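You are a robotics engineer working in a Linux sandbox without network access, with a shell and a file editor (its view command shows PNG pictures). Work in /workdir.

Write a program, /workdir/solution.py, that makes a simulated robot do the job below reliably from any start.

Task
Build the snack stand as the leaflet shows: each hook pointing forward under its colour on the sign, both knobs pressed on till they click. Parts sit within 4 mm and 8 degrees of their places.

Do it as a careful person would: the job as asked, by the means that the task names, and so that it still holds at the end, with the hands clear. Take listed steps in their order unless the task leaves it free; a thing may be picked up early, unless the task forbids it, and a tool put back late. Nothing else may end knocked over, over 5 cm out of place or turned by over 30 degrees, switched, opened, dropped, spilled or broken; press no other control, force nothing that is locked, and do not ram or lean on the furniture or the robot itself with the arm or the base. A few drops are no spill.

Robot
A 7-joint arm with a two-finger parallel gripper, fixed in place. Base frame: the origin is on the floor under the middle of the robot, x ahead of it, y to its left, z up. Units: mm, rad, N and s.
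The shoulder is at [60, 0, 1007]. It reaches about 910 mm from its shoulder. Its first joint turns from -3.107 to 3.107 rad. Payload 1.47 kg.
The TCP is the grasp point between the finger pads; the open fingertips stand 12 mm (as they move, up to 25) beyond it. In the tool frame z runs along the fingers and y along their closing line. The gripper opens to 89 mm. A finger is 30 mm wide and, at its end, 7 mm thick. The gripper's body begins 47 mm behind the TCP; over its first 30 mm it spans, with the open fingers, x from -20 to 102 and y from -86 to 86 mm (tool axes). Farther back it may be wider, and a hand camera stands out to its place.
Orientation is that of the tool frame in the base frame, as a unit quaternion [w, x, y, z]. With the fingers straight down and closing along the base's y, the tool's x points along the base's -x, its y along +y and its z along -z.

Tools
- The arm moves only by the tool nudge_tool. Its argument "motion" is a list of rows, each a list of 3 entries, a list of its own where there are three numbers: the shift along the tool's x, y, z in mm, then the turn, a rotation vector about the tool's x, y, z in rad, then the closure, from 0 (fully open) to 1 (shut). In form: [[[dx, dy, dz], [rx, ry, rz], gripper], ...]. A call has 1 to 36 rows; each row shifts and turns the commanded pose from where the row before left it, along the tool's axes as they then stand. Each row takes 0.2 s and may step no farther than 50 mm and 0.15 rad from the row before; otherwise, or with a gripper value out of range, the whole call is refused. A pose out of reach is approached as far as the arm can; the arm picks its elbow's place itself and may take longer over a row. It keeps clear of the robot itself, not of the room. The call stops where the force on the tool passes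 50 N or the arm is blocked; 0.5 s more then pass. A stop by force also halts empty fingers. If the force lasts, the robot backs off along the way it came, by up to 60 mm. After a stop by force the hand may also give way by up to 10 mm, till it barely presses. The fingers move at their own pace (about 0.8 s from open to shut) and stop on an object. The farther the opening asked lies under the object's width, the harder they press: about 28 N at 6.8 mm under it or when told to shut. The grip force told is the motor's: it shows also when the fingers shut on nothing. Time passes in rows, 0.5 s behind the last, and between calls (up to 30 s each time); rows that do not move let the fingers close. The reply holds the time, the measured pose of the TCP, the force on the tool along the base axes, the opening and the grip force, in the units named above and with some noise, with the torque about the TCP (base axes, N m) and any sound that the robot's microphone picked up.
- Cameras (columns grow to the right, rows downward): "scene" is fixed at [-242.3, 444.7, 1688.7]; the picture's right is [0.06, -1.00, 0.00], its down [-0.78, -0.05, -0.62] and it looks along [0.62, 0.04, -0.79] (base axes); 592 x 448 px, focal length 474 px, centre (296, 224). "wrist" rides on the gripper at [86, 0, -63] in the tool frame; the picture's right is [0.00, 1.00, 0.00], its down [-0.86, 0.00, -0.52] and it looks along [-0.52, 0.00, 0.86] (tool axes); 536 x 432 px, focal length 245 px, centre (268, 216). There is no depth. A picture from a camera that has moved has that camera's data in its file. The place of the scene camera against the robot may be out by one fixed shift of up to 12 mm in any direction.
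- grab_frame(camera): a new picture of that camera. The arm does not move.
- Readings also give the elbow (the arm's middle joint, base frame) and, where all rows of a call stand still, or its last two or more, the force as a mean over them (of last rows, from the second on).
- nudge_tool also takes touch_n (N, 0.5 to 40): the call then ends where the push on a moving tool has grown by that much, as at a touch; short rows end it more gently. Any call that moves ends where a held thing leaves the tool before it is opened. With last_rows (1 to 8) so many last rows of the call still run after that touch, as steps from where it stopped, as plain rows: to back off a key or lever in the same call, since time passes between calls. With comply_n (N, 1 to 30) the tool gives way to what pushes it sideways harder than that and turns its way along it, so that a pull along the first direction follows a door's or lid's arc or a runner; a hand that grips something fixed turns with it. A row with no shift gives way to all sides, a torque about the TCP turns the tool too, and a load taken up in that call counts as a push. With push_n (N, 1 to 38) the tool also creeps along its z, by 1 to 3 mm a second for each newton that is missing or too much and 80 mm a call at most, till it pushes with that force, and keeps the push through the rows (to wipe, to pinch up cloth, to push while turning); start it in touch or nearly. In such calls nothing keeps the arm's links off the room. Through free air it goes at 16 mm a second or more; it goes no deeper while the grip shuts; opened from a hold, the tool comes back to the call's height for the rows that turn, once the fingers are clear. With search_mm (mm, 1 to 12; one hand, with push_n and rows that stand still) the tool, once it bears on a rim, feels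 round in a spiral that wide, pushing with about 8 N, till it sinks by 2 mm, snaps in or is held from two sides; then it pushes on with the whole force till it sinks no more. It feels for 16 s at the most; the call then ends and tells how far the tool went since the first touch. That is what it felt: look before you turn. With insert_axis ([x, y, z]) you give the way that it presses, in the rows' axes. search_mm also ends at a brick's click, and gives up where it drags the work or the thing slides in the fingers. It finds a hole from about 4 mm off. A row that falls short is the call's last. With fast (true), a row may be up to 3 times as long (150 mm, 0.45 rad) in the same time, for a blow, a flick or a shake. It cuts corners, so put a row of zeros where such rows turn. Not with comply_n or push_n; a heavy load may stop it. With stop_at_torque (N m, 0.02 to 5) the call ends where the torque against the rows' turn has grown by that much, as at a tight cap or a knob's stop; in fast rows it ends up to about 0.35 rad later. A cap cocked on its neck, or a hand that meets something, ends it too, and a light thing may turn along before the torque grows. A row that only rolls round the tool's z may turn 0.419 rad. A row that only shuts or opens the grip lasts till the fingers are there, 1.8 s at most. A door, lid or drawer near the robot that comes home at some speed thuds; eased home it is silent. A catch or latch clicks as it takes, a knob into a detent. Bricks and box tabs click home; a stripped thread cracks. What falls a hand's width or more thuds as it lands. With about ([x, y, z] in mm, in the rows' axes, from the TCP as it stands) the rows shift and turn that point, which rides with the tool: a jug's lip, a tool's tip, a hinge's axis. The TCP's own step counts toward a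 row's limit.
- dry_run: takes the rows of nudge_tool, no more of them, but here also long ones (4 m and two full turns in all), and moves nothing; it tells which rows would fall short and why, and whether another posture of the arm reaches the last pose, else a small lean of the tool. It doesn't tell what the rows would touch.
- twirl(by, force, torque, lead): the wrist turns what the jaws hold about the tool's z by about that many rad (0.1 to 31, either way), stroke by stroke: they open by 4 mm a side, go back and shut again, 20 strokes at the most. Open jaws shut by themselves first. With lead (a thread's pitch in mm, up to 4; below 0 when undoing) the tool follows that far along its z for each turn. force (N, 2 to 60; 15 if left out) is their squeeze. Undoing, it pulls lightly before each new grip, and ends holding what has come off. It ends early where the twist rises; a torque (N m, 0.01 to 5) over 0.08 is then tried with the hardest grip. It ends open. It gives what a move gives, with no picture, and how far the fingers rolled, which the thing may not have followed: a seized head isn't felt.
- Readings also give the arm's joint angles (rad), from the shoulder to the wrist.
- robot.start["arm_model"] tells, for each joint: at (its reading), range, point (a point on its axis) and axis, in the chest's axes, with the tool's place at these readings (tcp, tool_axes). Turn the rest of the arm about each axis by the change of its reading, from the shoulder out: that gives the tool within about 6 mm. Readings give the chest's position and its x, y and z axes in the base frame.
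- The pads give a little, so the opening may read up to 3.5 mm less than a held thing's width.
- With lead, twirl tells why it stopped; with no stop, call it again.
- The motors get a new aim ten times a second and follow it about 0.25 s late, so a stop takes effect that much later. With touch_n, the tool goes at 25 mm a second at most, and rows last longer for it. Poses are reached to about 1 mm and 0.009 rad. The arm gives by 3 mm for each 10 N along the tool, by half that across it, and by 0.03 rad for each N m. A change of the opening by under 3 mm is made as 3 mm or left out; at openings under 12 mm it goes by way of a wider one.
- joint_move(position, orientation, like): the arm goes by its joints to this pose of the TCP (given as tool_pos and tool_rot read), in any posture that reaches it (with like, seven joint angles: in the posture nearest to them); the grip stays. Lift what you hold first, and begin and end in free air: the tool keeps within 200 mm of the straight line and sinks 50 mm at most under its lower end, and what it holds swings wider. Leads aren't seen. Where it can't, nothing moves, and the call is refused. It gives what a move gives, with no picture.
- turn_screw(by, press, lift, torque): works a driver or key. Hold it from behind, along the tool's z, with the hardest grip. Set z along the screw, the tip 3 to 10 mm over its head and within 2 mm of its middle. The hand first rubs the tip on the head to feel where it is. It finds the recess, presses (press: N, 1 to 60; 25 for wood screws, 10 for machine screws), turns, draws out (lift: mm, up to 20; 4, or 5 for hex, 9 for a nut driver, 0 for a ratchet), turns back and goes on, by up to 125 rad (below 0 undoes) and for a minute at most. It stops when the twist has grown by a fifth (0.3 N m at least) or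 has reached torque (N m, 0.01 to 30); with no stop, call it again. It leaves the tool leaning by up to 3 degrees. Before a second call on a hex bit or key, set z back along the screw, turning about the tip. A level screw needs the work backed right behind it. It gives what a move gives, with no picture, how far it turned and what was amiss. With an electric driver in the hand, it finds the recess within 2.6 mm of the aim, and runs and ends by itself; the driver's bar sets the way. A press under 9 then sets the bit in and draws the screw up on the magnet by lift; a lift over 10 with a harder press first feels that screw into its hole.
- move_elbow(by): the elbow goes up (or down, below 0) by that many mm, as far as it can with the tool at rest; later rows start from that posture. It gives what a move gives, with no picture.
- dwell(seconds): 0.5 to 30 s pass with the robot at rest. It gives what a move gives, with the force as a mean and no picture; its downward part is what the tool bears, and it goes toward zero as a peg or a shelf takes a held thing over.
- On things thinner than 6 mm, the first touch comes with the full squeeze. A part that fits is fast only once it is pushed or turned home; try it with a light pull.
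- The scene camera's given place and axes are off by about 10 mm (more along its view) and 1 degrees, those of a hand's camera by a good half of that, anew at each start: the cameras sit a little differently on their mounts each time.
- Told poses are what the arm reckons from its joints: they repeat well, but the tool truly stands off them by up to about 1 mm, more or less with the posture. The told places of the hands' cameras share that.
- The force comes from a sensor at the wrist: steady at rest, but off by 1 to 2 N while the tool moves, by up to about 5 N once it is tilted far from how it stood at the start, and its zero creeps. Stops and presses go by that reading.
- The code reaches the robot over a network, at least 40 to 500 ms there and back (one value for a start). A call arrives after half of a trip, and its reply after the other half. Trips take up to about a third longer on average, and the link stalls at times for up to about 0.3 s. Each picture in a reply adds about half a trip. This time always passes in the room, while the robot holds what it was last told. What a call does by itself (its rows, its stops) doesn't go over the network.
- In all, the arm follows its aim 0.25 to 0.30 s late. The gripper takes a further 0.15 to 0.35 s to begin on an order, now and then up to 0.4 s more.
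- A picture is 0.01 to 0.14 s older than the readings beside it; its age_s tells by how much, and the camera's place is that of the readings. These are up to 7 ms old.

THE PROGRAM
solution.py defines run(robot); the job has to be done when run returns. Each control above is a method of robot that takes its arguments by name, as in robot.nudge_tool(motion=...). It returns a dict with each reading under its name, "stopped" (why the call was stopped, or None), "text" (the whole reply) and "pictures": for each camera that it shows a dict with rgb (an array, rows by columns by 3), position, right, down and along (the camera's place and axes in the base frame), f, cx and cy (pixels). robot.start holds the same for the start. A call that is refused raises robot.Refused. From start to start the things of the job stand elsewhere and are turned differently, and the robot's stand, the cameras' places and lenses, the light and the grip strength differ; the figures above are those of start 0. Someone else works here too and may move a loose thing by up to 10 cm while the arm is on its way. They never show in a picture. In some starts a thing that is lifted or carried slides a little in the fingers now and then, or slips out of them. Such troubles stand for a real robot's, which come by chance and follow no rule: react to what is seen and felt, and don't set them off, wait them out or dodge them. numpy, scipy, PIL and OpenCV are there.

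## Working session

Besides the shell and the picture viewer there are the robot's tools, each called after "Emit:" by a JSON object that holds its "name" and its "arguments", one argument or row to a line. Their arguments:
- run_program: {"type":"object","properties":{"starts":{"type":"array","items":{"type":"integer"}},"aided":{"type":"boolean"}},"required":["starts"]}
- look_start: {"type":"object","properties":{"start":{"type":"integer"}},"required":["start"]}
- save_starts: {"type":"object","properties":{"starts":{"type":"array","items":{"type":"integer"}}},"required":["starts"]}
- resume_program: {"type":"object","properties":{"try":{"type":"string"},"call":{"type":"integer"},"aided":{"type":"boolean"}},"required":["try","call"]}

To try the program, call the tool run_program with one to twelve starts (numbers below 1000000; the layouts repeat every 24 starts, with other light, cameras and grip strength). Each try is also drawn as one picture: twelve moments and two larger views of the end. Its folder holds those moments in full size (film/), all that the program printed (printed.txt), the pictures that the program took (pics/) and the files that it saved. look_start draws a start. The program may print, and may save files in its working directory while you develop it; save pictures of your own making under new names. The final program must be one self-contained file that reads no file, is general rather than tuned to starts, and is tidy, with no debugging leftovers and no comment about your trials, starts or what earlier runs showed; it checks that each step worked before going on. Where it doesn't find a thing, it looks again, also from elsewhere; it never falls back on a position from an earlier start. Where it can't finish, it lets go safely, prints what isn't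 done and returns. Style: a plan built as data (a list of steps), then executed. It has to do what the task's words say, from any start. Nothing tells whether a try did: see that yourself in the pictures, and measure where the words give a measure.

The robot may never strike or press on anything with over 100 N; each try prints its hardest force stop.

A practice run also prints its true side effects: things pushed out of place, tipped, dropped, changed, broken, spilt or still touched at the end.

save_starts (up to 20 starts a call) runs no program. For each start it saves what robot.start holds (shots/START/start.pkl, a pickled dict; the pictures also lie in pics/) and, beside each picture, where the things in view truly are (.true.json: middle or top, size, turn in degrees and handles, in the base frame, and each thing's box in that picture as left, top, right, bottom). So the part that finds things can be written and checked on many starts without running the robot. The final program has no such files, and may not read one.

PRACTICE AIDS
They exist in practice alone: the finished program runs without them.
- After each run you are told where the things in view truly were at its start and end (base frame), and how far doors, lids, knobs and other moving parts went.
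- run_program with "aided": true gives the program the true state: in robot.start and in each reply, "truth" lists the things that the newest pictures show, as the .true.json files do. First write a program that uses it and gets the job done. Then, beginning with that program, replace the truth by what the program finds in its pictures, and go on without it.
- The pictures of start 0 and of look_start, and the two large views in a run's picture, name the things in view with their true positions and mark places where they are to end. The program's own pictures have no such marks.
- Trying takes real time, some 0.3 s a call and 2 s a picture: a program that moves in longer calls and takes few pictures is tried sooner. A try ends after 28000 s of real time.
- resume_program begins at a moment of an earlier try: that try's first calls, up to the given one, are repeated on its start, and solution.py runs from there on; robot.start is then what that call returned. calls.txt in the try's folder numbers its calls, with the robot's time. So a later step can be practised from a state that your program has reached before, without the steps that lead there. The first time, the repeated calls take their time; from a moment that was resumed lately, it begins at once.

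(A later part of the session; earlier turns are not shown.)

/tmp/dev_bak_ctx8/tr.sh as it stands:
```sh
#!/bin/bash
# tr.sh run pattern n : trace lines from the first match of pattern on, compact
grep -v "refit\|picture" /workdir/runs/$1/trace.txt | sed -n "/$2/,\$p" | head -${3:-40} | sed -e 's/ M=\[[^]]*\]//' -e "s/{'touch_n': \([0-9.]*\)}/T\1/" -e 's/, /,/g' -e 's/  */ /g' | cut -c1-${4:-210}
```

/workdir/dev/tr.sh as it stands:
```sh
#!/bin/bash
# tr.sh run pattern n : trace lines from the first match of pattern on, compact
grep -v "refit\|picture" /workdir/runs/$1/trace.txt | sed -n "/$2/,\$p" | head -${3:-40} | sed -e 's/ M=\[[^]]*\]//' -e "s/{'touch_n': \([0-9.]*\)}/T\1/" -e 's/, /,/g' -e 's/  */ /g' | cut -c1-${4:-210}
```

```bash
cd /workdir/dev; sed -n 300,630p p7_job.py; cat trace.py inject.py debug.py
```

```text
        poses = seat.part.pose @ seat.part.kind.twins
        return poses[distance(self.place(seat), poses).argmin()]

    def seated(self, seat):
        """Whether a part, as last seen, sits in its seat."""
        off = inverse(self.place(seat)) @ self.facing(seat)
        return norm(off[:2, 3]) < 3 and -4 < off[2, 3] < seat.give + 4 and norm(rotvec(off)) < 0.14

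    def check(self, kinds):
        """Looks some kinds of parts over; one that is out of its seat is fitted again if it lies open."""
        views, stand = [], Body(STAND_FRONT, self.board.pose)
        for _ in range(2):
            views.append(self.look_at(stand, views, side=-self.board.pose[:3, 1]))
        for seat in self.seats:
            part, known = seat.part, seat.part.pose
            if part.kind in kinds and not (self.likeliest(part, views, [known]) > SEEN and self.seated(seat)):
                part.pose, part.views = known, views
                if not (self.identify(part) and self.seated(seat)):
                    seat.filled = self.seats[-1].filled
                    part.pose = known if seat.filled else part.pose
                    raise Trouble(f"the {seat.name} is not seen in its place")

    # ------------------------------------------------------------ handling

    def widest(self, pinch, tool, part):
        """An opening that leaves the fingers room, both to the part and to all else."""
        gaps = {wider: self.world(part).room(pinch.hull(wider, APPROACH), tool, 8)[0] for wider in (0, 8, 16)}
        return pinch.width + pinch.room + max(wider for wider in gaps if gaps[wider] > gaps[0] - 0.5)

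    def approach(self, part, tool):
        """Goes to a pose close to a part, and makes sure that the part has not been moved meanwhile."""
        self.go(tool)
        before, view = part.middle, self.look()
        self.refit(part, [*part.views, view])
        if support([view], part, self.others(part))[0] < FAINT:
            if not self.identify(part) or norm(part.middle - before) > 5:
                raise Trouble(f"the {part.kind.name} is not where it was")
            self.go(tool)

    def pick(self, part, transfer):
        """Takes a part, and lifts it clear."""
        back, before = frame(-APPROACH * UP), part.pose
        opening = self.widest(transfer.pinch, transfer.take, part)
        self.arm.set_opening(opening)
        self.approach(part, transfer.take @ back)
        point = transfer.take @ inverse(transfer.grip) @ frame(transfer.pinch.point)
        take = shifted(transfer.take, ((part.pose @ inverse(before) @ point)[:3, 3] - point[:3, 3]) * [1, 1, 0.5])
        self.arm.move(take @ back)
        if not self.arm.move(take, stride=4, touch_n=4) and distance(self.arm.pose, take) > 3:
            self.arm.move(take @ back)
            raise Trouble(f"the fingers met something on the way to the {part.kind.name}")
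        self.arm.set_opening(0)
        if not transfer.pinch.holds(self.arm.opening):
            self.arm.set_opening(opening)
            self.arm.move(take @ back)
            raise Trouble(f"the fingers did not close on the {part.kind.name}")
        rise = self.world(part).clear_height(part.shape, part.pose) + STANDOFF
        part.pose, part.held, part.views, self.grasp = inverse(transfer.grip), True, [], transfer
        self.arm.clicked = False
        if not self.arm.rise(rise, 5, touch_n=12):
            raise Trouble(f"the {part.kind.name} does not lift")

    def refit_held(self, part):
        """Looks how the part sits in the fingers; gives the picture, and how far the part was off."""
        view, tries, taken, point = self.look(), [], inverse(self.grasp.grip), self.grasp.pinch.point
        slid = shifted(turned_about(taken, point, rotvec(part.pose @ self.grasp.grip) * Y),
                       apply(part.pose - taken, point) * [1, 0, 1])
        stiff = min(0.04, 1 / part.shape.radius)
        for start, slack, handicap in ((taken, 1, 0), (slid, 1, 0.03), (slid, 7, 0.12)):
            trial = Body(part.shape, start, True)
            pivot = apply(inverse(start) @ taken, point)
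            freedom = Freedom(trial, (slack, 0.6, 0.7 * slack), (stiff, slack / 45, stiff), pivot, np.eye(3))
            fit([view], [trial], [freedom], self.others(part), 5 + 3 * slack)
            share, count = support([view], trial, self.others(part))
            tries.append(((share - CHANCE - handicap) * count, trial.pose))
        before, part.pose = part.pose, max(tries, key=lambda t: t[0])[1]
        return view, distance(before, part.pose, part.shape.radius)

    def misplacement(self, over, view):
        """How the points that a part goes on over stand off their places: a shift and a turn on the level."""
        if not over:
            return frame()
        wanted, found = [], []
        for seat, point in over:
            trial = Body(seat.part.shape, self.facing(seat))
            fit([view], [trial], [Freedom(trial, (1, 1, 0.3), (0, 0, 0.004))], self.others(seat.part), 5)
            wanted.append(apply(self.place(seat), point))
            found.append(apply(trial.pose, point))
        yaw = wrap(bearing_of(found[-1] - found[0]) - bearing_of(wanted[-1] - wanted[0]))
        return frame(np.mean(found, 0) * [1, 1, 0]) @ spin(yaw) @ frame(np.mean(wanted, 0) * [-1, -1, 0])

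    def lower(self, part, goal, rise):
        """Lowers a part, slowly where it enters and where it lands, till it bears; gives the height left."""
        def height():
            return (self.arm.pose @ part.pose)[2, 3] - goal[2, 3]

        for end, stride in ((max(rise - 16, 8), 1.6), (8, 5), (-9, 1.6)):
            way = height() - end
            if way > 0 and not self.arm.rise(-way, stride, touch_n=4):
                break
        return height()

    def put(self, part, goal, over=(), give=0.0):
        """Carries the held part over a goal, lines it up by sight, lowers it and lets go."""
        rise = self.world().clear_height(part.shape, goal)
        above = shifted(goal, (rise + STANDOFF) * UP)
        if self.reach(shifted(above, -50 * self.board.pose[:3, 1] * bool(rise > 10)) @ inverse(part.pose)):
            self.refit_held(part)
        for hop in HOPS:
            for _ in range(3):
                self.go(above @ inverse(part.pose))
                view, off = self.refit_held(part)
                if off < 3:
                    break
            target = shifted(self.misplacement(over, view) @ goal, self.board.pose[:3, :2] @ hop)
            tool = shifted(target, rise * UP) @ inverse(part.pose)
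            self.arm.move(tool, stride=4, touch_n=4)
            entries = [apply(self.place(seat), point) for seat, point in over] or [target[:3, 3]]
            entries = np.array(entries) * [1, 1, 0] + target[2, 3] * UP
            self.arm.line_up(tool, apply(part.pose @ inverse(target), entries))
            if self.lower(part, goal, rise) < give + 4:
                return self.let_go(part, goal)
            self.arm.rise(above[2, 3] - (self.arm.pose @ part.pose)[2, 3], 8)
        raise Trouble(f"the {part.kind.name} does not go in")

    def let_go(self, part, pose):
        self.arm.set_opening(self.widest(self.grasp.pinch, self.arm.pose, part))
        part.pose, part.held, part.views = pose, False, [self.camera]
        self.arm.move(self.arm.aim @ frame(-APPROACH * UP), stride=12)

    def set_aside(self, part, goals, later):
        """Puts a part down where the goals will be easy to reach from."""
        self.locate(part)
        detour = best_detour(part.kind, part.pose, goals, self.world(part), later)
        if detour.goal is None:
            raise Trouble(f"no grip on the {part.kind.name}")
        self.pick(part, detour)
        self.put(part, detour.goal, give=4)

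    def secure_knobs(self):
        """Brings in any knob that might roll off the board, or could not be taken once the stand is up."""
        stand = [Body(seat.part.shape, self.place(seat)) for seat in self.seats if seat.part.kind is not KNOBS]
        later = World(self.board.pose, [self.leaflet, *stand])
        for seat in self.seats[len(stand):]:
            part, goals = seat.part, self.goals(seat)
            inside = (np.abs(apply(inverse(self.board.pose), part.middle)[:2]) < BOARD_HALF - 22).all()
            if not inside or best_transfer(KNOBS, part.pose, goals, later).cost > AWKWARD:
                self.set_aside(part, goals, later)

    def free(self, part, goals):
        """Sets aside a loose part that bars the way to this one."""
        loose = [seat for seat in self.seats if not seat.filled and seat.part is not part and seat.part.views]
        for seat in sorted(loose, key=lambda seat: norm(seat.part.middle - part.middle)):
            world = World(self.board.pose, [body for body in self.others(part)[1:] if body is not seat.part])
            if best_detour(part.kind, part.pose, goals, world, world).goal is not None:
                return self.set_aside(seat.part, self.goals(seat), self.world(seat.part))
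        raise Trouble(f"no grip on the {part.kind.name}")

    def find_for(self, seat):
        """Locates the part for a seat; hooks change seats till this one has the hook of its colour."""
        for _ in range(6):
            part = seat.part
            self.locate(part)
            if part.kind is not HOOKS:
                return part
            hue = hue_of(part.views, apply(part.pose, HOOK_FACES), self.others())
            if hue is not None:
                empty = [other for other in self.seats if other.part.kind is HOOKS and not other.filled]
                match = min(empty, key=lambda other: abs(wrap(other.hue - hue)))
                seat.part, match.part = match.part, part
                if match is seat:
                    return part
        raise Trouble(f"no hook has the colour for the {seat.name}")

    def install(self, seat):
        """Brings a part to its seat, by way of another grip where one grip cannot do it."""
        for _ in range(6):
            part, place = self.find_for(seat), self.place(seat)
            if self.seated(seat):
                seat.filled = True
                return
            kind, world, goals = part.kind, self.world(part), self.goals(seat)
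            transfer = best_transfer(kind, part.pose, goals, world)
            if transfer.cost > AWKWARD:
                detour = best_detour(kind, part.pose, goals, world, world, [goals @ spin(math.pi)])
                transfer = min(transfer, detour, key=cost_of)
            if transfer.goal is None:
                self.free(part, goals)
                continue
            self.pick(part, transfer)
            if norm((transfer.goal - place)[:2, 3]) < 1:
                self.put(part, transfer.goal, seat.over, seat.give)
                part.pose = frame(place[:3, 3], part.pose[:3, :3])
            else:
                self.put(part, transfer.goal, give=4)
        raise InVain(f"the {seat.name} does not stay in its place")

    def press(self, seat):
        """Presses a knob straight down with the side of the shut fingers, harder and harder, till it clicks."""
        if not self.arm.clicked:
            tool = pressing_pose(apply(seat.part.pose, KNOB_LENGTH * UP), self.world(seat.part))
            if tool is None:
                raise Trouble(f"no way to press the {seat.name}")
            self.arm.set_opening(0)
            self.go(shifted(tool, 15 * UP))
            self.arm.line_up(shifted(tool, 15 * UP), [np.zeros(3)])
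            if not self.arm.move(shifted(tool, -6 * UP), stride=1.5, touch_n=3):
                for force in (14, 22, 30, 35, 38):
                    if not self.arm.clicked:
                        self.arm.bear_down(force)
                self.arm.bear_down(1)
            self.arm.rise(20, 4)
        if not self.arm.clicked:
            self.locate(seat.part)
            seat.filled = self.seated(seat)
            raise Trouble(f"the {seat.name} did not click")
        self.arm.clicked = False

    def regroup(self):
        """Gets ready for a step: puts back a part that is still held, and goes home."""
        part = self.held
        if part and not self.grasp.pinch.holds(self.arm.opening):
            self.lose(part)
        elif part:
            self.put(part, self.grasp.take @ inverse(self.grasp.grip))
        if self.arm.lens is not None:
            self.go_home()
        for part in self.parts:
            if part.fallen:
                self.locate(part)
                part.fallen = False

    def lose(self, part):
        """Takes a part that left the fingers to be back in place if it was over one, else to lie below."""
        pose = self.arm.pose @ part.pose
        places = [self.grasp.take @ inverse(self.grasp.grip), self.grasp.goal]
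        below = self.world().dropped(part.shape, pose)
        part.pose = next((place for place in places if norm((place - pose)[:2, 3]) < 6), below)
        part.held, part.fallen, self.overview = False, True, []

    def leave(self):
        """Ends with empty fingers and the hand clear; what cannot be put back is set down where it is."""
        with suppress(Trouble):
            self.regroup()
        with suppress(Trouble):
            if part := self.held:
                self.arm.rise(-400, 5, touch_n=4)
                self.let_go(part, self.arm.pose @ part.pose)
            if self.arm.lens is not None:
                self.go_home()


# ---------------------------------------------------------------- the plan

@dataclass(eq=False)
class Step:
    """An act of the job with its arguments.

    It is undone when its seat loses its part, or by any trouble before the seat that it guards is filled.
    """
    what: str
    act: Callable
    args: tuple = ()
    seat: Seat = None
    guards: Seat = None
    tries: int = 7
    vital: bool = True


def make_seats():
    """The stand's seats in the leaflet's order."""
    tip, names = (0, 0, POST_LENGTH), ("left", "right")
    posts = [Seat(f"{name} post", Part(POSTS, kept), (x, STAND_Y, POST_SEAT))
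             for name, kept, x in zip(names, POSTS_KEPT, SIDES)]
    tips = [(post, tip) for post in posts]
    rail = Seat("rail", Part(RAILS), (0, STAND_Y, RAIL_SEAT), tips)
    hooks = [Seat(f"{name} hook", Part(HOOKS, kept), (x, STAND_Y, HOOK_SEAT), [(rail, (x, 0, RAIL_HEIGHT))])
             for name, kept, x in zip(("left", "middle", "right"), HOOKS_KEPT, FIELDS)]
    sign = Seat("sign", Part(SIGNS, SIGN_KEPT), (0, STAND_Y, SIGN_SEAT), tips, slide=25)
    knobs = [Seat(f"{name} knob", Part(KNOBS), (x, STAND_Y, KNOB_SEAT), [over], give=3)
             for name, x, over in zip(names, SIDES, tips)]
    return [*posts, rail, *hooks, sign, *knobs]


def make_plan(seats):
    def fitting(kind):
        return [Step(f"fit the {seat.name}", Job.install, (seat,), seat) for seat in seats if seat.part.kind is kind]

    def pressing(seat):
        return Step(f"press the {seat.name} on", Job.press, (seat,), seat, tries=3, vital=False)

    return [Step("find the board", Job.survey, tries=3),
            Step("find the parts", Job.take_stock),
            Step("secure the knobs", Job.secure_knobs, vital=False),
            Step("read the sign", Job.read_sign),
            *fitting(POSTS), *fitting(RAILS), *fitting(HOOKS),
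            Step("check the hooks", Job.check, ([HOOKS],), guards=fitting(SIGNS)[0].seat),
            *fitting(SIGNS),
            *(step for fitted in fitting(KNOBS) for step in (fitted, pressing(fitted.seat))),
            Step("check the stand", Job.check, ([RAILS, HOOKS, SIGNS, KNOBS],), tries=2)]


def execute(job, plan):
    """Does the first step that is not done, till none is left or a vital one has no tries left."""
    done = []
    while (step := next((s for s in plan if s not in done and (s.tries > 0 or s.vital)), None)) and step.tries > 0:
        step.tries -= 1
        try:
            job.regroup()
            step.act(job, *step.args)
            done.append(step)
        except Trouble as trouble:
            print(f"{step.what}: {trouble}")
            step.tries -= 2 * isinstance(trouble, InVain)
            done = [s for s in done if not s.guards or s.guards.filled]
        done = [s for s in done if not s.seat or s.seat.filled]
    job.leave()
    return [step for step in plan if step not in done]


def run(robot):
    seats = make_seats()
    undone = execute(Job(robot, seats), make_plan(seats))
    print("not done: " + ", ".join(step.what for step in undone) if undone else "the stand is built")


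# ---- dev tracing
_run=run
def _rel(job,p):
    d=inverse(job.board.pose)@p; return f"{d[:3,3].round(1).tolist()} {(rotvec(d)*1000).round().astype(int).tolist()}"
_names={'post':'stand post','rail':'hook rail','hook':'packet hook','sign':'snack sign','knob':'end knob'}
def _truth(job,part,pose):
    T=[t for t in (job.arm.robot.truth or []) if t['name']==_names[part.kind.name]]
    if not T or pose is None: return ''
    m=apply(pose,part.shape.middle); t=min(T,key=lambda t:norm(m-t['centre']))
    return f"| est-true {(job.board.pose[:3,:3].T@(m-t['centre'])).round(1).tolist()} true {apply(inverse(job.board.pose),t['centre']).round().tolist()} yaw {t['yaw']} tilt {t['tilt']}"
def _wrap(cls,name,after,before=None):
    f=getattr(cls,name)
    def g(self,*a,**k):
        if before: before(self,*a,**k)
        r=f(self,*a,**k)
        if after: after(self,r,*a,**k)
        return r
    setattr(cls,name,g)
def _state(job,tag):
    _pk.dump(dict(board=job.board.pose,leaflet=job.leaflet.pose,mount=job.arm.mount.pose,lens=job.arm.lens,parts=[(p.kind.name,p.pose,p.held) for p in job.parts],views=[[v.n for v in p.views] for p in job.parts],overview=[v.n for v in job.overview],tag=tag,step=getattr(job,'step',None),closure=job.arm.closure,filled=[s.filled for s in job.seats],hues=[s.hue for s in job.seats]),open(f's{job.arm.robot.n:03d}_{tag}.pkl','wb'))
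_wrap(Arm,'look',lambda a,v:setattr(v,'n',a.robot.n))
_wrap(Job,'find_board',lambda j,r,v,*a:print('BOARD',j.board.pose[:3,3],'yaw %.4f'%bearing_of(j.board.pose[:3,0]),'support %.2f'%support(v,j.board)[0]))
_wrap(Job,'calibrate',lambda j,r,v,*a:print('CAL',j.board.pose[:3,3],'yaw %.4f'%bearing_of(j.board.pose[:3,0]),'mount',j.arm.mount.pose[:3,3],rotvec(j.arm.mount.pose)*1000,'support %.2f'%support(v,j.board,j.others())[0]))
_wrap(Job,'survey',lambda j,r:(print('LEAFLET',_rel(j,j.leaflet.pose),'lens',j.arm.lens[:3,3]),_state(j,'survey')))
_wrap(Job,'identify',lambda j,r,p:(print('IDENT',p.kind.name,r,_rel(j,p.pose),[round(float(support([v],p,j.others(p))[0]),2) for v in p.views],_truth(j,p,p.pose)),_state(j,'ident')))
_wrap(Job,'refit',lambda j,r,p,v,*a:print('      refit',p.kind.name,'%.2f/%d'%r,_rel(j,p.pose)))
_wrap(Job,'refit_held',lambda j,r,p:(print('HELD',p.kind.name,'off %.1f'%r[1],'vs grip',(p.pose@j.grasp.grip)[:3,3],rotvec(p.pose@j.grasp.grip)*1000,'%.2f/%d'%support([r[0]],p,j.others(p)),_truth(j,p,r[0].tool@p.pose)),_state(j,'held')))
_wrap(Job,'misplacement',lambda j,r,over,v:over and print('MISPLACED',[(j.board.pose[:3,:3].T@(apply(r@j.place(s),q)-apply(j.place(s),q)))[:2].round(1).tolist() for s,q in over]))
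_wrap(Job,'lower',lambda j,r,p,g,rise:print('LOWERED left %.1f of %.0f'%(r,rise),_rel(j,j.arm.pose@p.pose)))
_wrap(Job,'pick',None,lambda j,p,t:print('PICK',p.kind.name,'cost %.1f'%t.cost,t.pinch.point,'spot',apply(inverse(t.grip),t.pinch.point).round().tolist(),'tilt %.2f -> %.2f'%(tilt_of(t.take),tilt_of(t.goal@t.grip)),'goal',_rel(j,t.goal)))
_wrap(Job,'find_leaflet',lambda j,r,v:print('LEAFLET',_rel(j,j.leaflet.pose),support(v,j.leaflet,[j.board])))
_wrap(Job,'go_home',None,lambda j:print('HOME twist %.1f'%j.arm.twist))
_wrap(Job,'read_sign',lambda j,r:print('HUES',[s.hue and round(s.hue,2) for s in j.seats]))
_mk=make_plan
def make_plan(seats):
    plan=_mk(seats)
    for st in plan:
        def act(job,*a,st=st,f=st.act):
            job.step=st.what; print('=====',st.what,'call',job.arm.robot.n,'cpu %.0f'%_time.process_time())
            if job.arm.lens is not None: _state(job,'step')
            return f(job,*a)
        st.act=act
    return plan
_print=print
def print(*a,**k):
    with open('trace.txt','a') as f: _print(*a,file=f)
    if a and not str(a[0]).startswith((' ','BOARD','CAL','LEAF','IDENT','HELD','MISPL','LOWER','PICK','HUE','HOME','=====')): _print(*a)
def run(robot):
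    try: _run(Spy(robot))
    except Exception:
        import traceback; print(traceback.format_exc())

# ---- dev only: lets go of parts in mid-carry, to practise the recovery
_INJ=dict(kinds={'post':.5,'rail':1,'hook':.5,'sign':1,'knob':.6},salt=1)
_inj=dict(left=None,seen=set(),rng=None,width=0)
def _armed(job,r,part,t):
    if _inj['rng'] is None: _inj['rng']=np.random.default_rng(int(abs(job.board.pose[0,3])*1000)+_INJ['salt'])
    _inj['left']=None
    if id(part) not in _inj['seen']:
        _inj['seen'].add(id(part))
        if _inj['rng'].random()<_INJ['kinds'].get(part.kind.name,0):
            way=norm((t.goal@t.grip-t.take)[:3,3])/30
            _inj['left']=int(_inj['rng'].random()*(way+2)); _inj['width']=t.pinch.width
_wrap(Job,'pick',_armed)
_wrap(Job,'let_go',None,lambda *a:_inj.update(left=None))
_rr=Arm.run_rows
def _run_rows(arm,poses,**o):
    k=_inj['left']
    if k is None or o: return _rr(arm,poses,**o)
    if k>=len(poses):
        _inj['left']=k-len(poses); return _rr(arm,poses,**o)
    _inj['left']=None; poses=list(poses[:k+3]); poses+=[poses[-1]]*(k+5-len(poses))
    steps=[inverse(a)@b for a,b in zip([arm.aim,*poses],poses)]
    rows=[[s[:3,3].tolist(),rotvec(s).tolist(),1.0 if i<k else 1-(_inj['width']+30)/FULL_OPENING] for i,s in enumerate(steps)][-36:]
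    arm.note(arm.robot.nudge_tool(motion=rows)); arm.closure=0.5; arm.set_opening(0)
    raise Trouble('INJECTED drop')
Arm.run_rows=_run_rows


import pickle as _pk, time as _time
np.set_printoptions(suppress=True,precision=2,linewidth=200)
class Spy:
    def __init__(s,r):
        s.r=r; s.start=r.start; s.Refused=r.Refused; s.n=0; s.last=r.start; s.truth=r.start.get('truth'); s.tag=''; s.quiet=False
    def __getattr__(s,name):
        f=getattr(s.r,name)
        def call(**k):
            o=f(**k); s.n+=1
            if o.get('truth'): s.truth=o['truth']
            if name=='grab_frame':
                o2=dict(o); o2['tool']=pose_in(s.last); o2['opening']=s.last['opening']; _pk.dump(o2,open(f'p{s.n:03d}.pkl','wb')); print(f'  #{s.n} picture',k['camera'])
            elif 'tool_pos' in o and name!='dry_run':
                s.last=o
                known=('time_s','tool_pos','tool_rot','ft_force','moment','opening','finger_force','joint angles','elbow','chest','joints allow','mean force')
                extra=[l.replace('the force on the tool changed by as much as was asked; the commanded pose now lies on the row\'s line, as far along as the tool got','TOUCH') for l in o['text'].split('\n') if not l.startswith(known)]
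                opt={a:b for a,b in k.items() if a not in('motion','position','orientation','like')}
                if not s.quiet: print(f"  #{s.n} {name[:5]}{len(k.get('motion',[]))} {opt or ''} t={o['time_s']} p={o['tool_pos']} F={o['ft_force']} M={o['moment']} o={o['opening']}/{o['finger_force']} q={np.round(o['joint angles'],1).tolist()} ez={o['elbow'][2]:.0f}",*extra)
            return o
        return call
```

```bash
cd /workdir; ls; ls tries 2>/dev/null | tail -30; cat dev/t2.sh dev/env.py
```

```text
dev
old
pics
runs
shots
solution.py
start0
v
#!/bin/bash
/workdir/dev/tr.sh "$1" "$2" ${3:-20} 400 | sed -e 's/ q=\[[^]]*\]//; s/ ez=[0-9]*//; s/ t=[0-9.]*//' | cut -c1-${4:-170}
for f in sorted(__import__('glob').glob('/workdir/dev/p[0-9]_*.py'))+['/workdir/dev/tools.py']: exec(compile(open(f).read(),f,'exec'))
```

```bash
cd /workdir; ls runs | tail -20; cat dev/tr.sh dev/tools.py dev/mkresume.py dev/build.sh; cat /tmp/sub.py
```

```text
020_start17
020_start22
020_start5
020_start7
020_start8
020_start9
021_start10
021_start11
021_start13
021_start15
021_start19
021_start2
021_start7
021_start8
022_start11
022_start13
022_start15
022_start16
022_start2
022_start20
#!/bin/bash
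# tr.sh run pattern n : trace lines from the first match of pattern on, compact
grep -v "refit\|picture" /workdir/runs/$1/trace.txt | sed -n "/$2/,\$p" | head -${3:-40} | sed -e 's/ M=\[[^]]*\]//' -e "s/{'touch_n': \([0-9.]*\)}/T\1/" -e 's/, /,/g' -e 's/  */ /g' | cut -c1-${4:-210}
import pickle,json,sys,glob,time
np.set_printoptions(suppress=True,precision=2,linewidth=170)
def pose_of(r):
    w,x,y,z=r['tool_rot']; return frame(r['tool_pos'],Rotation.from_quat([x,y,z,w]).as_matrix())
def load_start(n): return pickle.load(open(f'/workdir/shots/{n}/start.pkl','rb'))
def load_view(f,mount,cam='wrist',smount=None):
    o=pickle.load(open(f,'rb'))
    if cam not in o['pictures']: cam='scene'; mount=smount or Mount()
    cp=lambda p:frame(p['position'],Rotation.from_matrix(np.array([p['right'],p['down'],p['along']]).T).as_matrix())
    if 'tool' in o: T=o['tool']
    else:
        s0=load_start(int(f.split('_start')[1].split('/')[0]))
        T=cp(o['pictures'][cam])@inverse(cp(s0['pictures']['wrist']))@pose_of(s0)
    v=View(o['pictures'][cam],mount,T,o.get('opening',88.7)); v.truth=o.get('truth'); v.name=f; v.cam=cam; return v
def draw(view,bodies,others=(),box=None,scale=2,gamma=.7,spacing=3):
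    im=(255*(np.clip(view.rgb,0,255)/255)**gamma).astype(np.uint8)[:,:,::-1]
    x0,y0,x1,y1=box or (0,0,im.shape[1],im.shape[0])
    im=cv2.copyMakeBorder(im,400,400,400,400,cv2.BORDER_CONSTANT)[y0+400:y1+400,x0+400:x1+400]
    im=cv2.resize(im,None,fx=scale,fy=scale,interpolation=cv2.INTER_CUBIC)
    for b in bodies:
        pts,px,n=view.edges(b,[*bodies,*others],spacing)
        for p in px:
            q=((p-[x0,y0]+.5)*scale-.5)*16
            cv2.circle(im,(int(q[0]),int(q[1])),int(16*(1 if scale>2.5 else .6)),(0,0,255),-1,cv2.LINE_AA,4)
    return im
def zoom(view,bodies,at,r=40,size=400,others=(),**k):
    c=np.clip(np.round(view.project(np.array([at],float))[0]).astype(int),-100,600)
    return draw(view,bodies,others,(c[0]-r,c[1]-r,c[0]+r,c[1]+r),size/(2*r),**k)
def label(im,t):
    im=np.ascontiguousarray(im); cv2.putText(im,str(t),(3,13),0,.45,(0,255,255),1,cv2.LINE_AA); return im
def sheet(ims,cols=3,out='/workdir/v/m.png'):
    h=max(i.shape[0] for i in ims); w=max(i.shape[1] for i in ims); rows=(len(ims)+cols-1)//cols
    M=np.zeros((rows*h,cols*w,3),np.uint8)
    for k,i in enumerate(ims): M[k//cols*h:k//cols*h+i.shape[0],k%cols*w:k%cols*w+i.shape[1]]=i
    cv2.imwrite(out,M)
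def truth_of(start): return json.load(open(f'/workdir/shots/{start%24}/pics/000_scene.true.json'))['things']
def true_board(start):
    T=truth_of(start)
    sg=[t for t in T if t['name']=='snack sign'][0]; yaw=math.radians(sg['yaw']); U=turn(UP*yaw)[:,0]; V=turn(UP*yaw)[:,1]
    O=np.array(sg['centre'],float)+295*U-60*V
    u,v=round(O@U/10)*10,round(O@V/5)*5
    return frame(u*U+v*V+749*UP,turn(UP*yaw))
def rel(B,p):
    d=inverse(B)@p; return d[:3,3].round(1).tolist(),(rotvec(d)*1000).round().astype(int).tolist()
KINDS={k.name:k for k in (POSTS,RAILS,HOOKS,SIGNS,KNOBS)}
def load_state(f):
    s=pickle.load(open(f,'rb')); d=f.rsplit('/',1)[0]
    class S: pass
    o=S(); o.raw=s; o.mount=Mount(s['mount']); o.board=Body(BOARD,s['board']); o.leaflet=Body(LEAFLET,s['leaflet'])
    o.parts=[Body(KINDS[n].shape,p,h) for n,p,h in s['parts']]
    def view(n):
        v=load_view(f'{d}/p{n:03d}.pkl',o.mount)
        if s['lens'] is not None: v.tool=v.told@inverse(s['lens'])
        v.n=n; return v
    o.view=view
    o.others=lambda p=None:[o.board,o.leaflet]+[q for q in o.parts if q.pose is not None and q is not p]
    return o
"""mkresume.py RUN CALL [extra.py]: a dev build that goes on from the last saved state at or before CALL"""
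import sys,glob,pickle,base64,subprocess,re
run,call=sys.argv[1],int(sys.argv[2])
fs=[f for f in glob.glob(f'/workdir/runs/{run}/s[0-9]*.pkl') if int(re.search(r'/s(\d+)_',f).group(1))<=call]
import os
f=max(fs,key=lambda f:(int(re.search(r'/s(\d+)_',f).group(1)),os.path.getmtime(f))); s=pickle.load(open(f,'rb')); print(f,s.get('step'))
code=f'''
import base64 as _b
_S=_pk.loads(_b.b64decode({base64.b64encode(pickle.dumps(s))!r}))
def _restore(robot):
    seats=make_seats(); job=Job(robot,seats); s=_S
    job.board=Body(BOARD,s['board']); job.leaflet=Body(LEAFLET,s['leaflet']); job.arm.mount.pose=s['mount']; job.arm.lens=s['lens']
    job.arm.closure=s.get('closure',0.0); job.look()
    for k,(seat,(n,p,h)) in enumerate(zip(seats,s['parts'])):
        seat.part.pose,seat.part.held=p,h; seat.part.views=[job.camera] if s['views'][k] else []
        if 'filled' in s: seat.filled,seat.hue=s['filled'][k],s['hues'][k]
    return job,seats
def _go(robot):
    job,seats=_restore(robot); plan=make_plan(seats); names=[p.what for p in plan]
    undone=execute(job,plan[names.index(_S['step']):])
    print("not done:",[u.what for u in undone])
def _run(robot): _go(robot)
'''
open('/tmp/resume.py','w').write(code)
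subprocess.run(['/workdir/dev/build.sh','/tmp/resume.py',*sys.argv[3:]])
#!/bin/bash
# build.sh [extra files]: dev build with tracing;  build.sh final: the plain program
cd /workdir/dev
if [ "$1" = final ]; then cat p[0-9]_*.py > ../solution.py; else cat p[0-9]_*.py debug.py trace.py "$@" > ../solution.py; fi
python3 -c "exec(open('../solution.py').read())"
def sub(f,*pairs):
    f='/workdir/dev/'+f; s=open(f).read()
    for a,b in pairs:
        assert s.count(a)==1,(f,s.count(a),a)
        s=s.replace(a,b)
    open(f,'w').write(s)
def cut(f,start,end,new):
    """replace from the start marker up to (not including) the end marker"""
    f='/workdir/dev/'+f; s=open(f).read()
    assert s.count(start)==1,(s.count(start),start)
    i=s.index(start); j=s.index(end,i+len(start)) if end else len(s)
    open(f,'w').write(s[:i]+new+s[j:])
```

```bash
cd /workdir; grep -v '^  #' runs/022_start11/trace.txt | grep -v 'CAL\|refit' | cut -c1-220 | head -60
```

```text
===== find the board call 0 cpu 0
BOARD [441.78 392.05 772.68] yaw -0.7794 support 0.54
LEAFLET [-342.6, 166.0, -8.0] [-520, -2, 8] (np.float64(0.7695444580769588), 204)
BOARD [428.62 391.56 744.32] yaw -0.7798 support 0.59
LEAFLET [-340.6, 169.0, -8.0] [-520, 1, -2] (np.float64(0.7698829289971841), 347)
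LEAFLET [-340.6, 169.0, -8.0] [-520, 1, -2] lens [ 85.2    0.14 -63.07]
HOME twist 0.9
===== find the parts call 34 cpu 10
IDENT rail True [-86.5, -160.3, -2.8] [1448, -8, 9] [0.6, 0.59] | est-true [263.7, -40.0, -12.4] true [-350.0, -131.0, 11.0] yaw -52.0 tilt 0
IDENT knob True [212.8, -116.7, 10.6] [-285, -1552, -285] [0.57, 0.71] | est-true [-0.2, -0.1, -0.4] true [200.0, -112.0, 11.0] yaw -65.0 tilt 90
IDENT knob True [265.2, -68.0, 10.6] [172, -1564, 172] [0.6, 0.69] | est-true [-0.8, -0.4, -0.4] true [252.0, -71.0, 11.0] yaw -31.0 tilt 90
HOME twist 0.2
===== secure the knobs call 47 cpu 26
HOME twist 0.6
===== read the sign call 49 cpu 27
IDENT sign True [-295.2, 59.4, -0.0] [0, 0, 1] [0.76, 0.71] | est-true [-0.9, -1.1, 0.0] true [-294.0, 60.0, 35.0] yaw -45.0 tilt 0
HUES [None, None, None, 0.88, -0.04, -2.47, None, None, None]
HOME twist 0.0
===== fit the left post call 58 cpu 28
IDENT post True [229.4, 110.5, -0.6] [3, 0, 1] [0.37, 0.75] | est-true [-1.0, 0.4, -0.0] true [230.0, 110.0, 131.0] yaw -45.0 tilt 0
PICK post cost 0.1 (0, 0, 228) spot [0.0, 0.0, 8.0] tilt 0.26 -> 0.26 goal [-125.0, 100.0, 5.5] [0, 0, -1309]
fit the left post: INJECTED drop
HOME twist 0.2
IDENT post True [17.3, 69.6, 12.7] [196, -1562, 196] [0.56, 0.48, 0.54, 0.54] | est-true [-1.1, -0.5, -1.3] true [-109.0, 38.0, 14.0] yaw -121.0 tilt 90
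===== fit the left post call 85 cpu 33
IDENT post True [16.9, 70.5, 13.1] [198, -1562, 198] [0.56, 0.53] | est-true [-1.4, -0.1, -0.9] true [-109.0, 38.0, 14.0] yaw -121.0 tilt 90
PICK post cost 3.2 (0, 0, 100) spot [11.0, 0.0, 21.0] tilt 0.52 -> 1.05 goal [-125.0, 100.0, 5.5] [0, 0, -1309]
HELD post off 2.9 vs grip [ 1.27 -0.48 -1.22] [1.09 6.12 2.29] 0.66/114 | est-true [-1.1, -1.6, 1.3] true [-123.0, 52.0, 187.0] yaw -123.0 tilt 0
HELD post off 0.5 vs grip [ 1.21 -0.39 -1.27] [0.72 4.9  1.43] 0.66/114 | est-true [-0.9, -1.5, 1.3] true [-125.0, 102.0, 184.0] yaw -123.0 tilt 0
LOWERED left 2.0 of 38 [-124.8, 99.9, 7.5] [1, 0, -1313]
HOME twist 2.8
IDENT post True [-125.2, 99.7, 6.1] [3, 1, -1321] [0.66, 0.62] | est-true [-1.4, 0.1, 0.6] true [-124.0, 99.0, 137.0] yaw -124.0 tilt 0
HOME twist 0.2
===== fit the right post call 125 cpu 35
IDENT post True [320.2, 110.2, -0.3] [3, 0, 0] [0.57, 0.75] | est-true [-0.8, 0.2, 0.3] true [321.0, 110.0, 131.0] yaw -45.0 tilt 0
PICK post cost 0.2 (0, 0, 228) spot [0.0, 0.0, 8.0] tilt 0.53 -> 0.52 goal [125.0, 100.0, 5.5] [0, 0, 1440]
HELD post off 2.0 vs grip [-0.82  0.15 -0.93] [-0.2  -2.01 -0.15] 0.60/64 | est-true [-0.7, -0.8, -0.8] true [126.0, 50.0, 186.0] yaw -30.0 tilt 0
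HELD post off 1.2 vs grip [-0.76  0.03 -0.82] [ 1.49 -0.02  0.84] 0.61/53 | est-true [-0.6, -0.3, -0.2] true [126.0, 100.0, 184.0] yaw -30.0 tilt 0
LOWERED left -0.5 of 38 [125.3, 101.3, 5.0] [0, -3, 1437]
IDENT post True [125.8, 100.0, 6.3] [-1, -4, 1398] [0.62, 0.64] | est-true [-0.5, -0.0, 0.8] true [126.0, 100.0, 137.0] yaw -30.0 tilt 0
HOME twist 0.3
===== fit the rail call 158 cpu 37
IDENT rail True [-86.2, -160.3, -2.0] [1457, -2, 5] [0.6, 0.64] | est-true [264.0, -40.0, -11.7] true [-350.0, -131.0, 11.0] yaw -52.0 tilt 0
fit the rail: no grip on the rail
HOME twist 0.3
===== fit the rail call 164 cpu 42
IDENT rail True [-86.7, -161.0, -5.5] [1431, -1, 6] [0.6, 0.61] | est-true [263.5, -40.7, -15.0] true [-350.0, -131.0, 11.0] yaw -52.0 tilt 0
fit the rail: no grip on the rail
HOME twist 0.0
===== fit the rail call 169 cpu 47
IDENT rail True [-87.3, -160.8, -4.6] [1434, -14, 16] [0.63, 0.59] | est-true [263.0, -40.5, -14.1] true [-350.0, -131.0, 11.0] yaw -52.0 tilt 0
fit the rail: no grip on the rail
HOME twist 0.1
===== fit the rail call 174 cpu 52
IDENT rail True [-87.7, -160.6, -5.0] [1436, -8, 10] [0.61, 0.6] | est-true [262.5, -40.4, -14.5] true [-350.0, -131.0, 11.0] yaw -52.0 tilt 0
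fit the rail: no grip on the rail
HOME twist 0.2
===== fit the rail call 179 cpu 57
IDENT rail True [-21.1, -189.4, -13.5] [-5, 2520, 1868] [0.48, 0.63, 0.44, 0.52] | est-true [329.1, -47.7, -27.7] true [-350.0, -131.0, 11.0] yaw -52.0 tilt 0
fit the rail: no grip on the rail
```

```bash
cd /workdir/dev; ./t2.sh 022_start16 "fit the right post" 34 200; echo; ./t2.sh 022_start13 "fit the right post" 22 200
```

```text
===== fit the right post call 96 cpu 30
 #97 nudge11 p=[584.4,215.2,1037.4] F=[-0.1,0.2,0.1] o=88.8/0.1
 #99 joint0 p=[584.2,216.3,1038.0] F=[-0.4,0.0,0.0] o=88.8/0.0
 #100 nudge3 p=[661.0,246.7,1031.2] F=[-0.2,0.0,0.2] o=88.8/0.0
IDENT post True [320.3,110.3,1.1] [1,0,-25] [0.61,0.53] | est-true [0.9,0.2,1.5] true [319.0,110.0,131.0] yaw -45.0 tilt 0
PICK post cost 0.1 (0,0,228) spot [0.0,0.0,8.0] tilt 0.26 -> 0.26 goal [125.0,100.0,5.5] [0,0,1440]
 #102 nudge1 p=[660.5,247.3,1031.1] F=[-0.4,0.1,0.0] o=36.0/0.0
 #103 nudge1 p=[648.1,245.0,1029.3] F=[-0.3,0.2,0.3] o=36.0/0.1
 #105 nudge1 p=[648.0,246.0,1029.0] F=[-0.4,-0.2,-0.1] o=36.0/0.0
 #106 nudge12 T4 p=[659.5,250.6,985.4] F=[-0.4,0.1,0.0] o=36.0/0.0
 #107 nudge1 p=[659.4,250.3,985.7] F=[-0.5,0.2,0.0] o=8.0/28.0
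 #108 nudge9 T12 p=[659.1,250.3,1030.4] F=[-0.3,0.3,-1.1] o=8.0/28.2
 #109 nudge7 p=[479.8,343.9,1036.4] F=[-0.4,0.0,-0.8] o=8.0/28.2
HELD post off 18.4 vs grip [ 0.42 -0.06 0.11] [-3.99 48.88 -0.86] 0.53/97 | est-true [0.4,-2.6,18.4] true [127.0,58.0,165.0] yaw -39.0 tilt 4
 #111 nudge2 p=[514.5,380.0,1036.0] F=[-0.7,-0.4,-0.3] o=8.0/27.9
HELD post off 22.7 vs grip [0.8 0.25 0.05] [ 1.74 -13.81 0.54] 0.55/104 | est-true [0.9,3.5,18.3] true [124.0,90.0,165.0] yaw -40.0 tilt 5
 #113 nudge1 p=[513.0,379.9,1035.5] F=[-0.9,-0.9,-0.8] o=8.0/28.0
HELD post off 5.1 vs grip [-1.34 -0.24 0.07] [-1.67 5.4 -0.46] 0.37/103 | est-true [1.4,9.7,17.1] true [123.0,90.0,165.0] yaw -41.0 tilt 5
 #115 nudge1 p=[516.1,381.3,1036.7] F=[0.0,-0.2,-0.7] o=8.0/27.7
HELD post off 3.3 vs grip [-1.65 -0.14 0.23] [-0.03 15.03 0.04] 0.36/91 | est-true [2.0,10.3,17.1] true [123.0,91.0,166.0] yaw -41.0 tilt 7
 #117 nudge3 T4 p=[516.5,381.9,1026.1] F=[-0.4,0.0,-1.1] o=8.0/27.5
 #118 nudge1 T6 p=[515.5,381.5,1027.1] F=[-0.4,0.0,-0.9] o=8.0/28.0
 #119 nudge11 T4 p=[515.0,381.2,1009.8] F=[-0.3,0.1,-1.0] o=8.0/28.1
 #120 nudge3 T4 p=[515.6,381.4,1007.6] F=[0.0,0.2,0.0] o=8.0/27.8 stopped in row 3: TOUCH
LOWERED left 17.0 of 36 [125.3,100.2,22.5] [0,-3,1439]
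 #121 nudge4 p=[515.3,380.7,1036.5] F=[-0.3,0.0,-1.2] o=8.0/27.7
 #122 nudge1 p=[516.3,381.7,1036.8] F=[-0.5,0.0,-1.1] o=8.0/27.2
HELD post off 5.3 vs grip [-3.4 0.2 0.18] [ 4.44 33.48 1.04] 0.41/102 | est-true [1.7,11.1,16.5] true [123.0,89.0,166.0] yaw -41.0 tilt 8
 #124 nudge1 p=[517.2,383.3,1036.3] F=[-0.2,0.0,-1.0] o=8.0/28.1
HELD post off 4.2 vs grip [-4.57 0.05 0.33] [ 0.4 47.07 0.16] 0.38/95 | est-true [2.1,12.4,16.2] true [123.0,89.0,166.0] yaw -41.0 tilt 9
 #126 nudge1 p=[517.8,383.0,1037.3] F=[-0.4,0.4,-0.9] o=8.0/27.7
HELD post off 18.7 vs grip [-0.1 0.17 0.18] [ 1.67 -15.27 0.62] 0.41/89 | est-true [2.0,10.1,16.9] true [123.0,87.0,167.0] yaw -41.0 tilt 10
 #128 nudge3 T4 p=[515.5,381.7,1026.4] F=[-0.5,0.1,-0.8] o=8.0/28.2
 #129 nudge1 T6 p=[515.2,381.4,1026.4] F=[-0.5,0.0,-0.9] o=8.0/28.0

===== fit the right post call 106 cpu 33
 #107 nudge11 p=[648.5,217.2,1046.5] F=[-0.5,-0.1,0.5] o=88.3/0.0
 #109 nudge6 p=[573.5,191.1,967.1] F=[-1.5,-0.6,0.9] o=88.3/0.0
IDENT post True [320.2,109.9,1.3] [1,-1,7] [0.64,0.7] | est-true [-1.5,0.5,0.9] true [322.0,109.0,132.0] yaw -45.0 tilt 0
PICK post cost 0.2 (0,0,228) spot [0.0,0.0,8.0] tilt 0.52 -> 0.52 goal [125.0,100.0,5.5] [0,0,1440]
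 #111 nudge1 p=[574.0,191.2,967.2] F=[-1.5,-0.8,1.0] o=36.0/0.1
 #112 nudge6 p=[707.8,242.0,1024.0] F=[-0.9,-0.2,0.7] o=36.0/0.0
 #114 nudge1 p=[707.2,241.8,1024.6] F=[-1.0,-0.5,0.6] o=36.0/0.1
 #115 nudge12 T4 p=[729.2,251.7,984.7] F=[-1.3,-0.7,0.8] o=36.0/0.0
 #116 nudge1 p=[728.4,251.6,984.8] F=[-0.7,-0.7,0.7] o=8.0/28.8
 #117 nudge9 T12 p=[729.3,251.1,1028.8] F=[-1.1,-0.6,-0.5] o=8.0/28.3
 #118 nudge7 p=[556.2,336.3,1031.6] F=[10.8,-7.2,-7.1] o=8.8/28.2
HELD post off 55.6 vs grip [-7.04 -1.46 1.81] [ 2.83 166.15 1.07] 0.36/90 | est-true [-15.5,-2.1,29.2] true [153.0,63.0,148.0] yaw -57.0 tilt 7
 #120 nudge1 p=[552.4,341.6,1062.3] F=[-0.8,-0.6,-2.6] o=8.0/28.2
 #121 joint0 p=[552.3,342.1,1062.0] F=[-0.9,-0.6,-0.1] o=8.0/28.1
 #122 nudge2 p=[589.7,382.9,1040.8] F=[-0.7,-0.2,-1.0] o=8.0/27.6
HELD post off 48.8 vs grip [-0.76 -0.19 -0.04] [-0.72 20.38 -0.33] 0.37/71 | est-true [-5.9,-10.3,39.9] true [132.0,101.0,150.0] yaw -58.0 tilt 6
 #124 nudge2 p=[583.8,380.9,1037.2] F=[-1.0,-0.5,-0.1] o=8.0/28.0
HELD post off 13.6 vs grip [ 0.04 -0.28 -0.09] [ -0.97 -18.52 -0.55] 0.35/68 | est-true [-4.4,-10.1,39.0] true [128.0,106.0,147.0] yaw -58.0 tilt 2
 #126 nudge1 p=[584.1,379.7,1036.7] F=[-0.5,-1.0,0.1] o=8.0/28.2
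HELD post off 10.4 vs grip [-0. -0.26 -0.19] [ -1.05 -46.65 -0.59] 0.38/61 | est-true [-4.1,-9.2,37.6] true [128.0,106.0,148.0] yaw -59.0 tilt 2
 #128 nudge3 T4 p=[584.7,379.4,1026.0] F=[-0.9,-0.8,0.1] o=8.0/27.6
```

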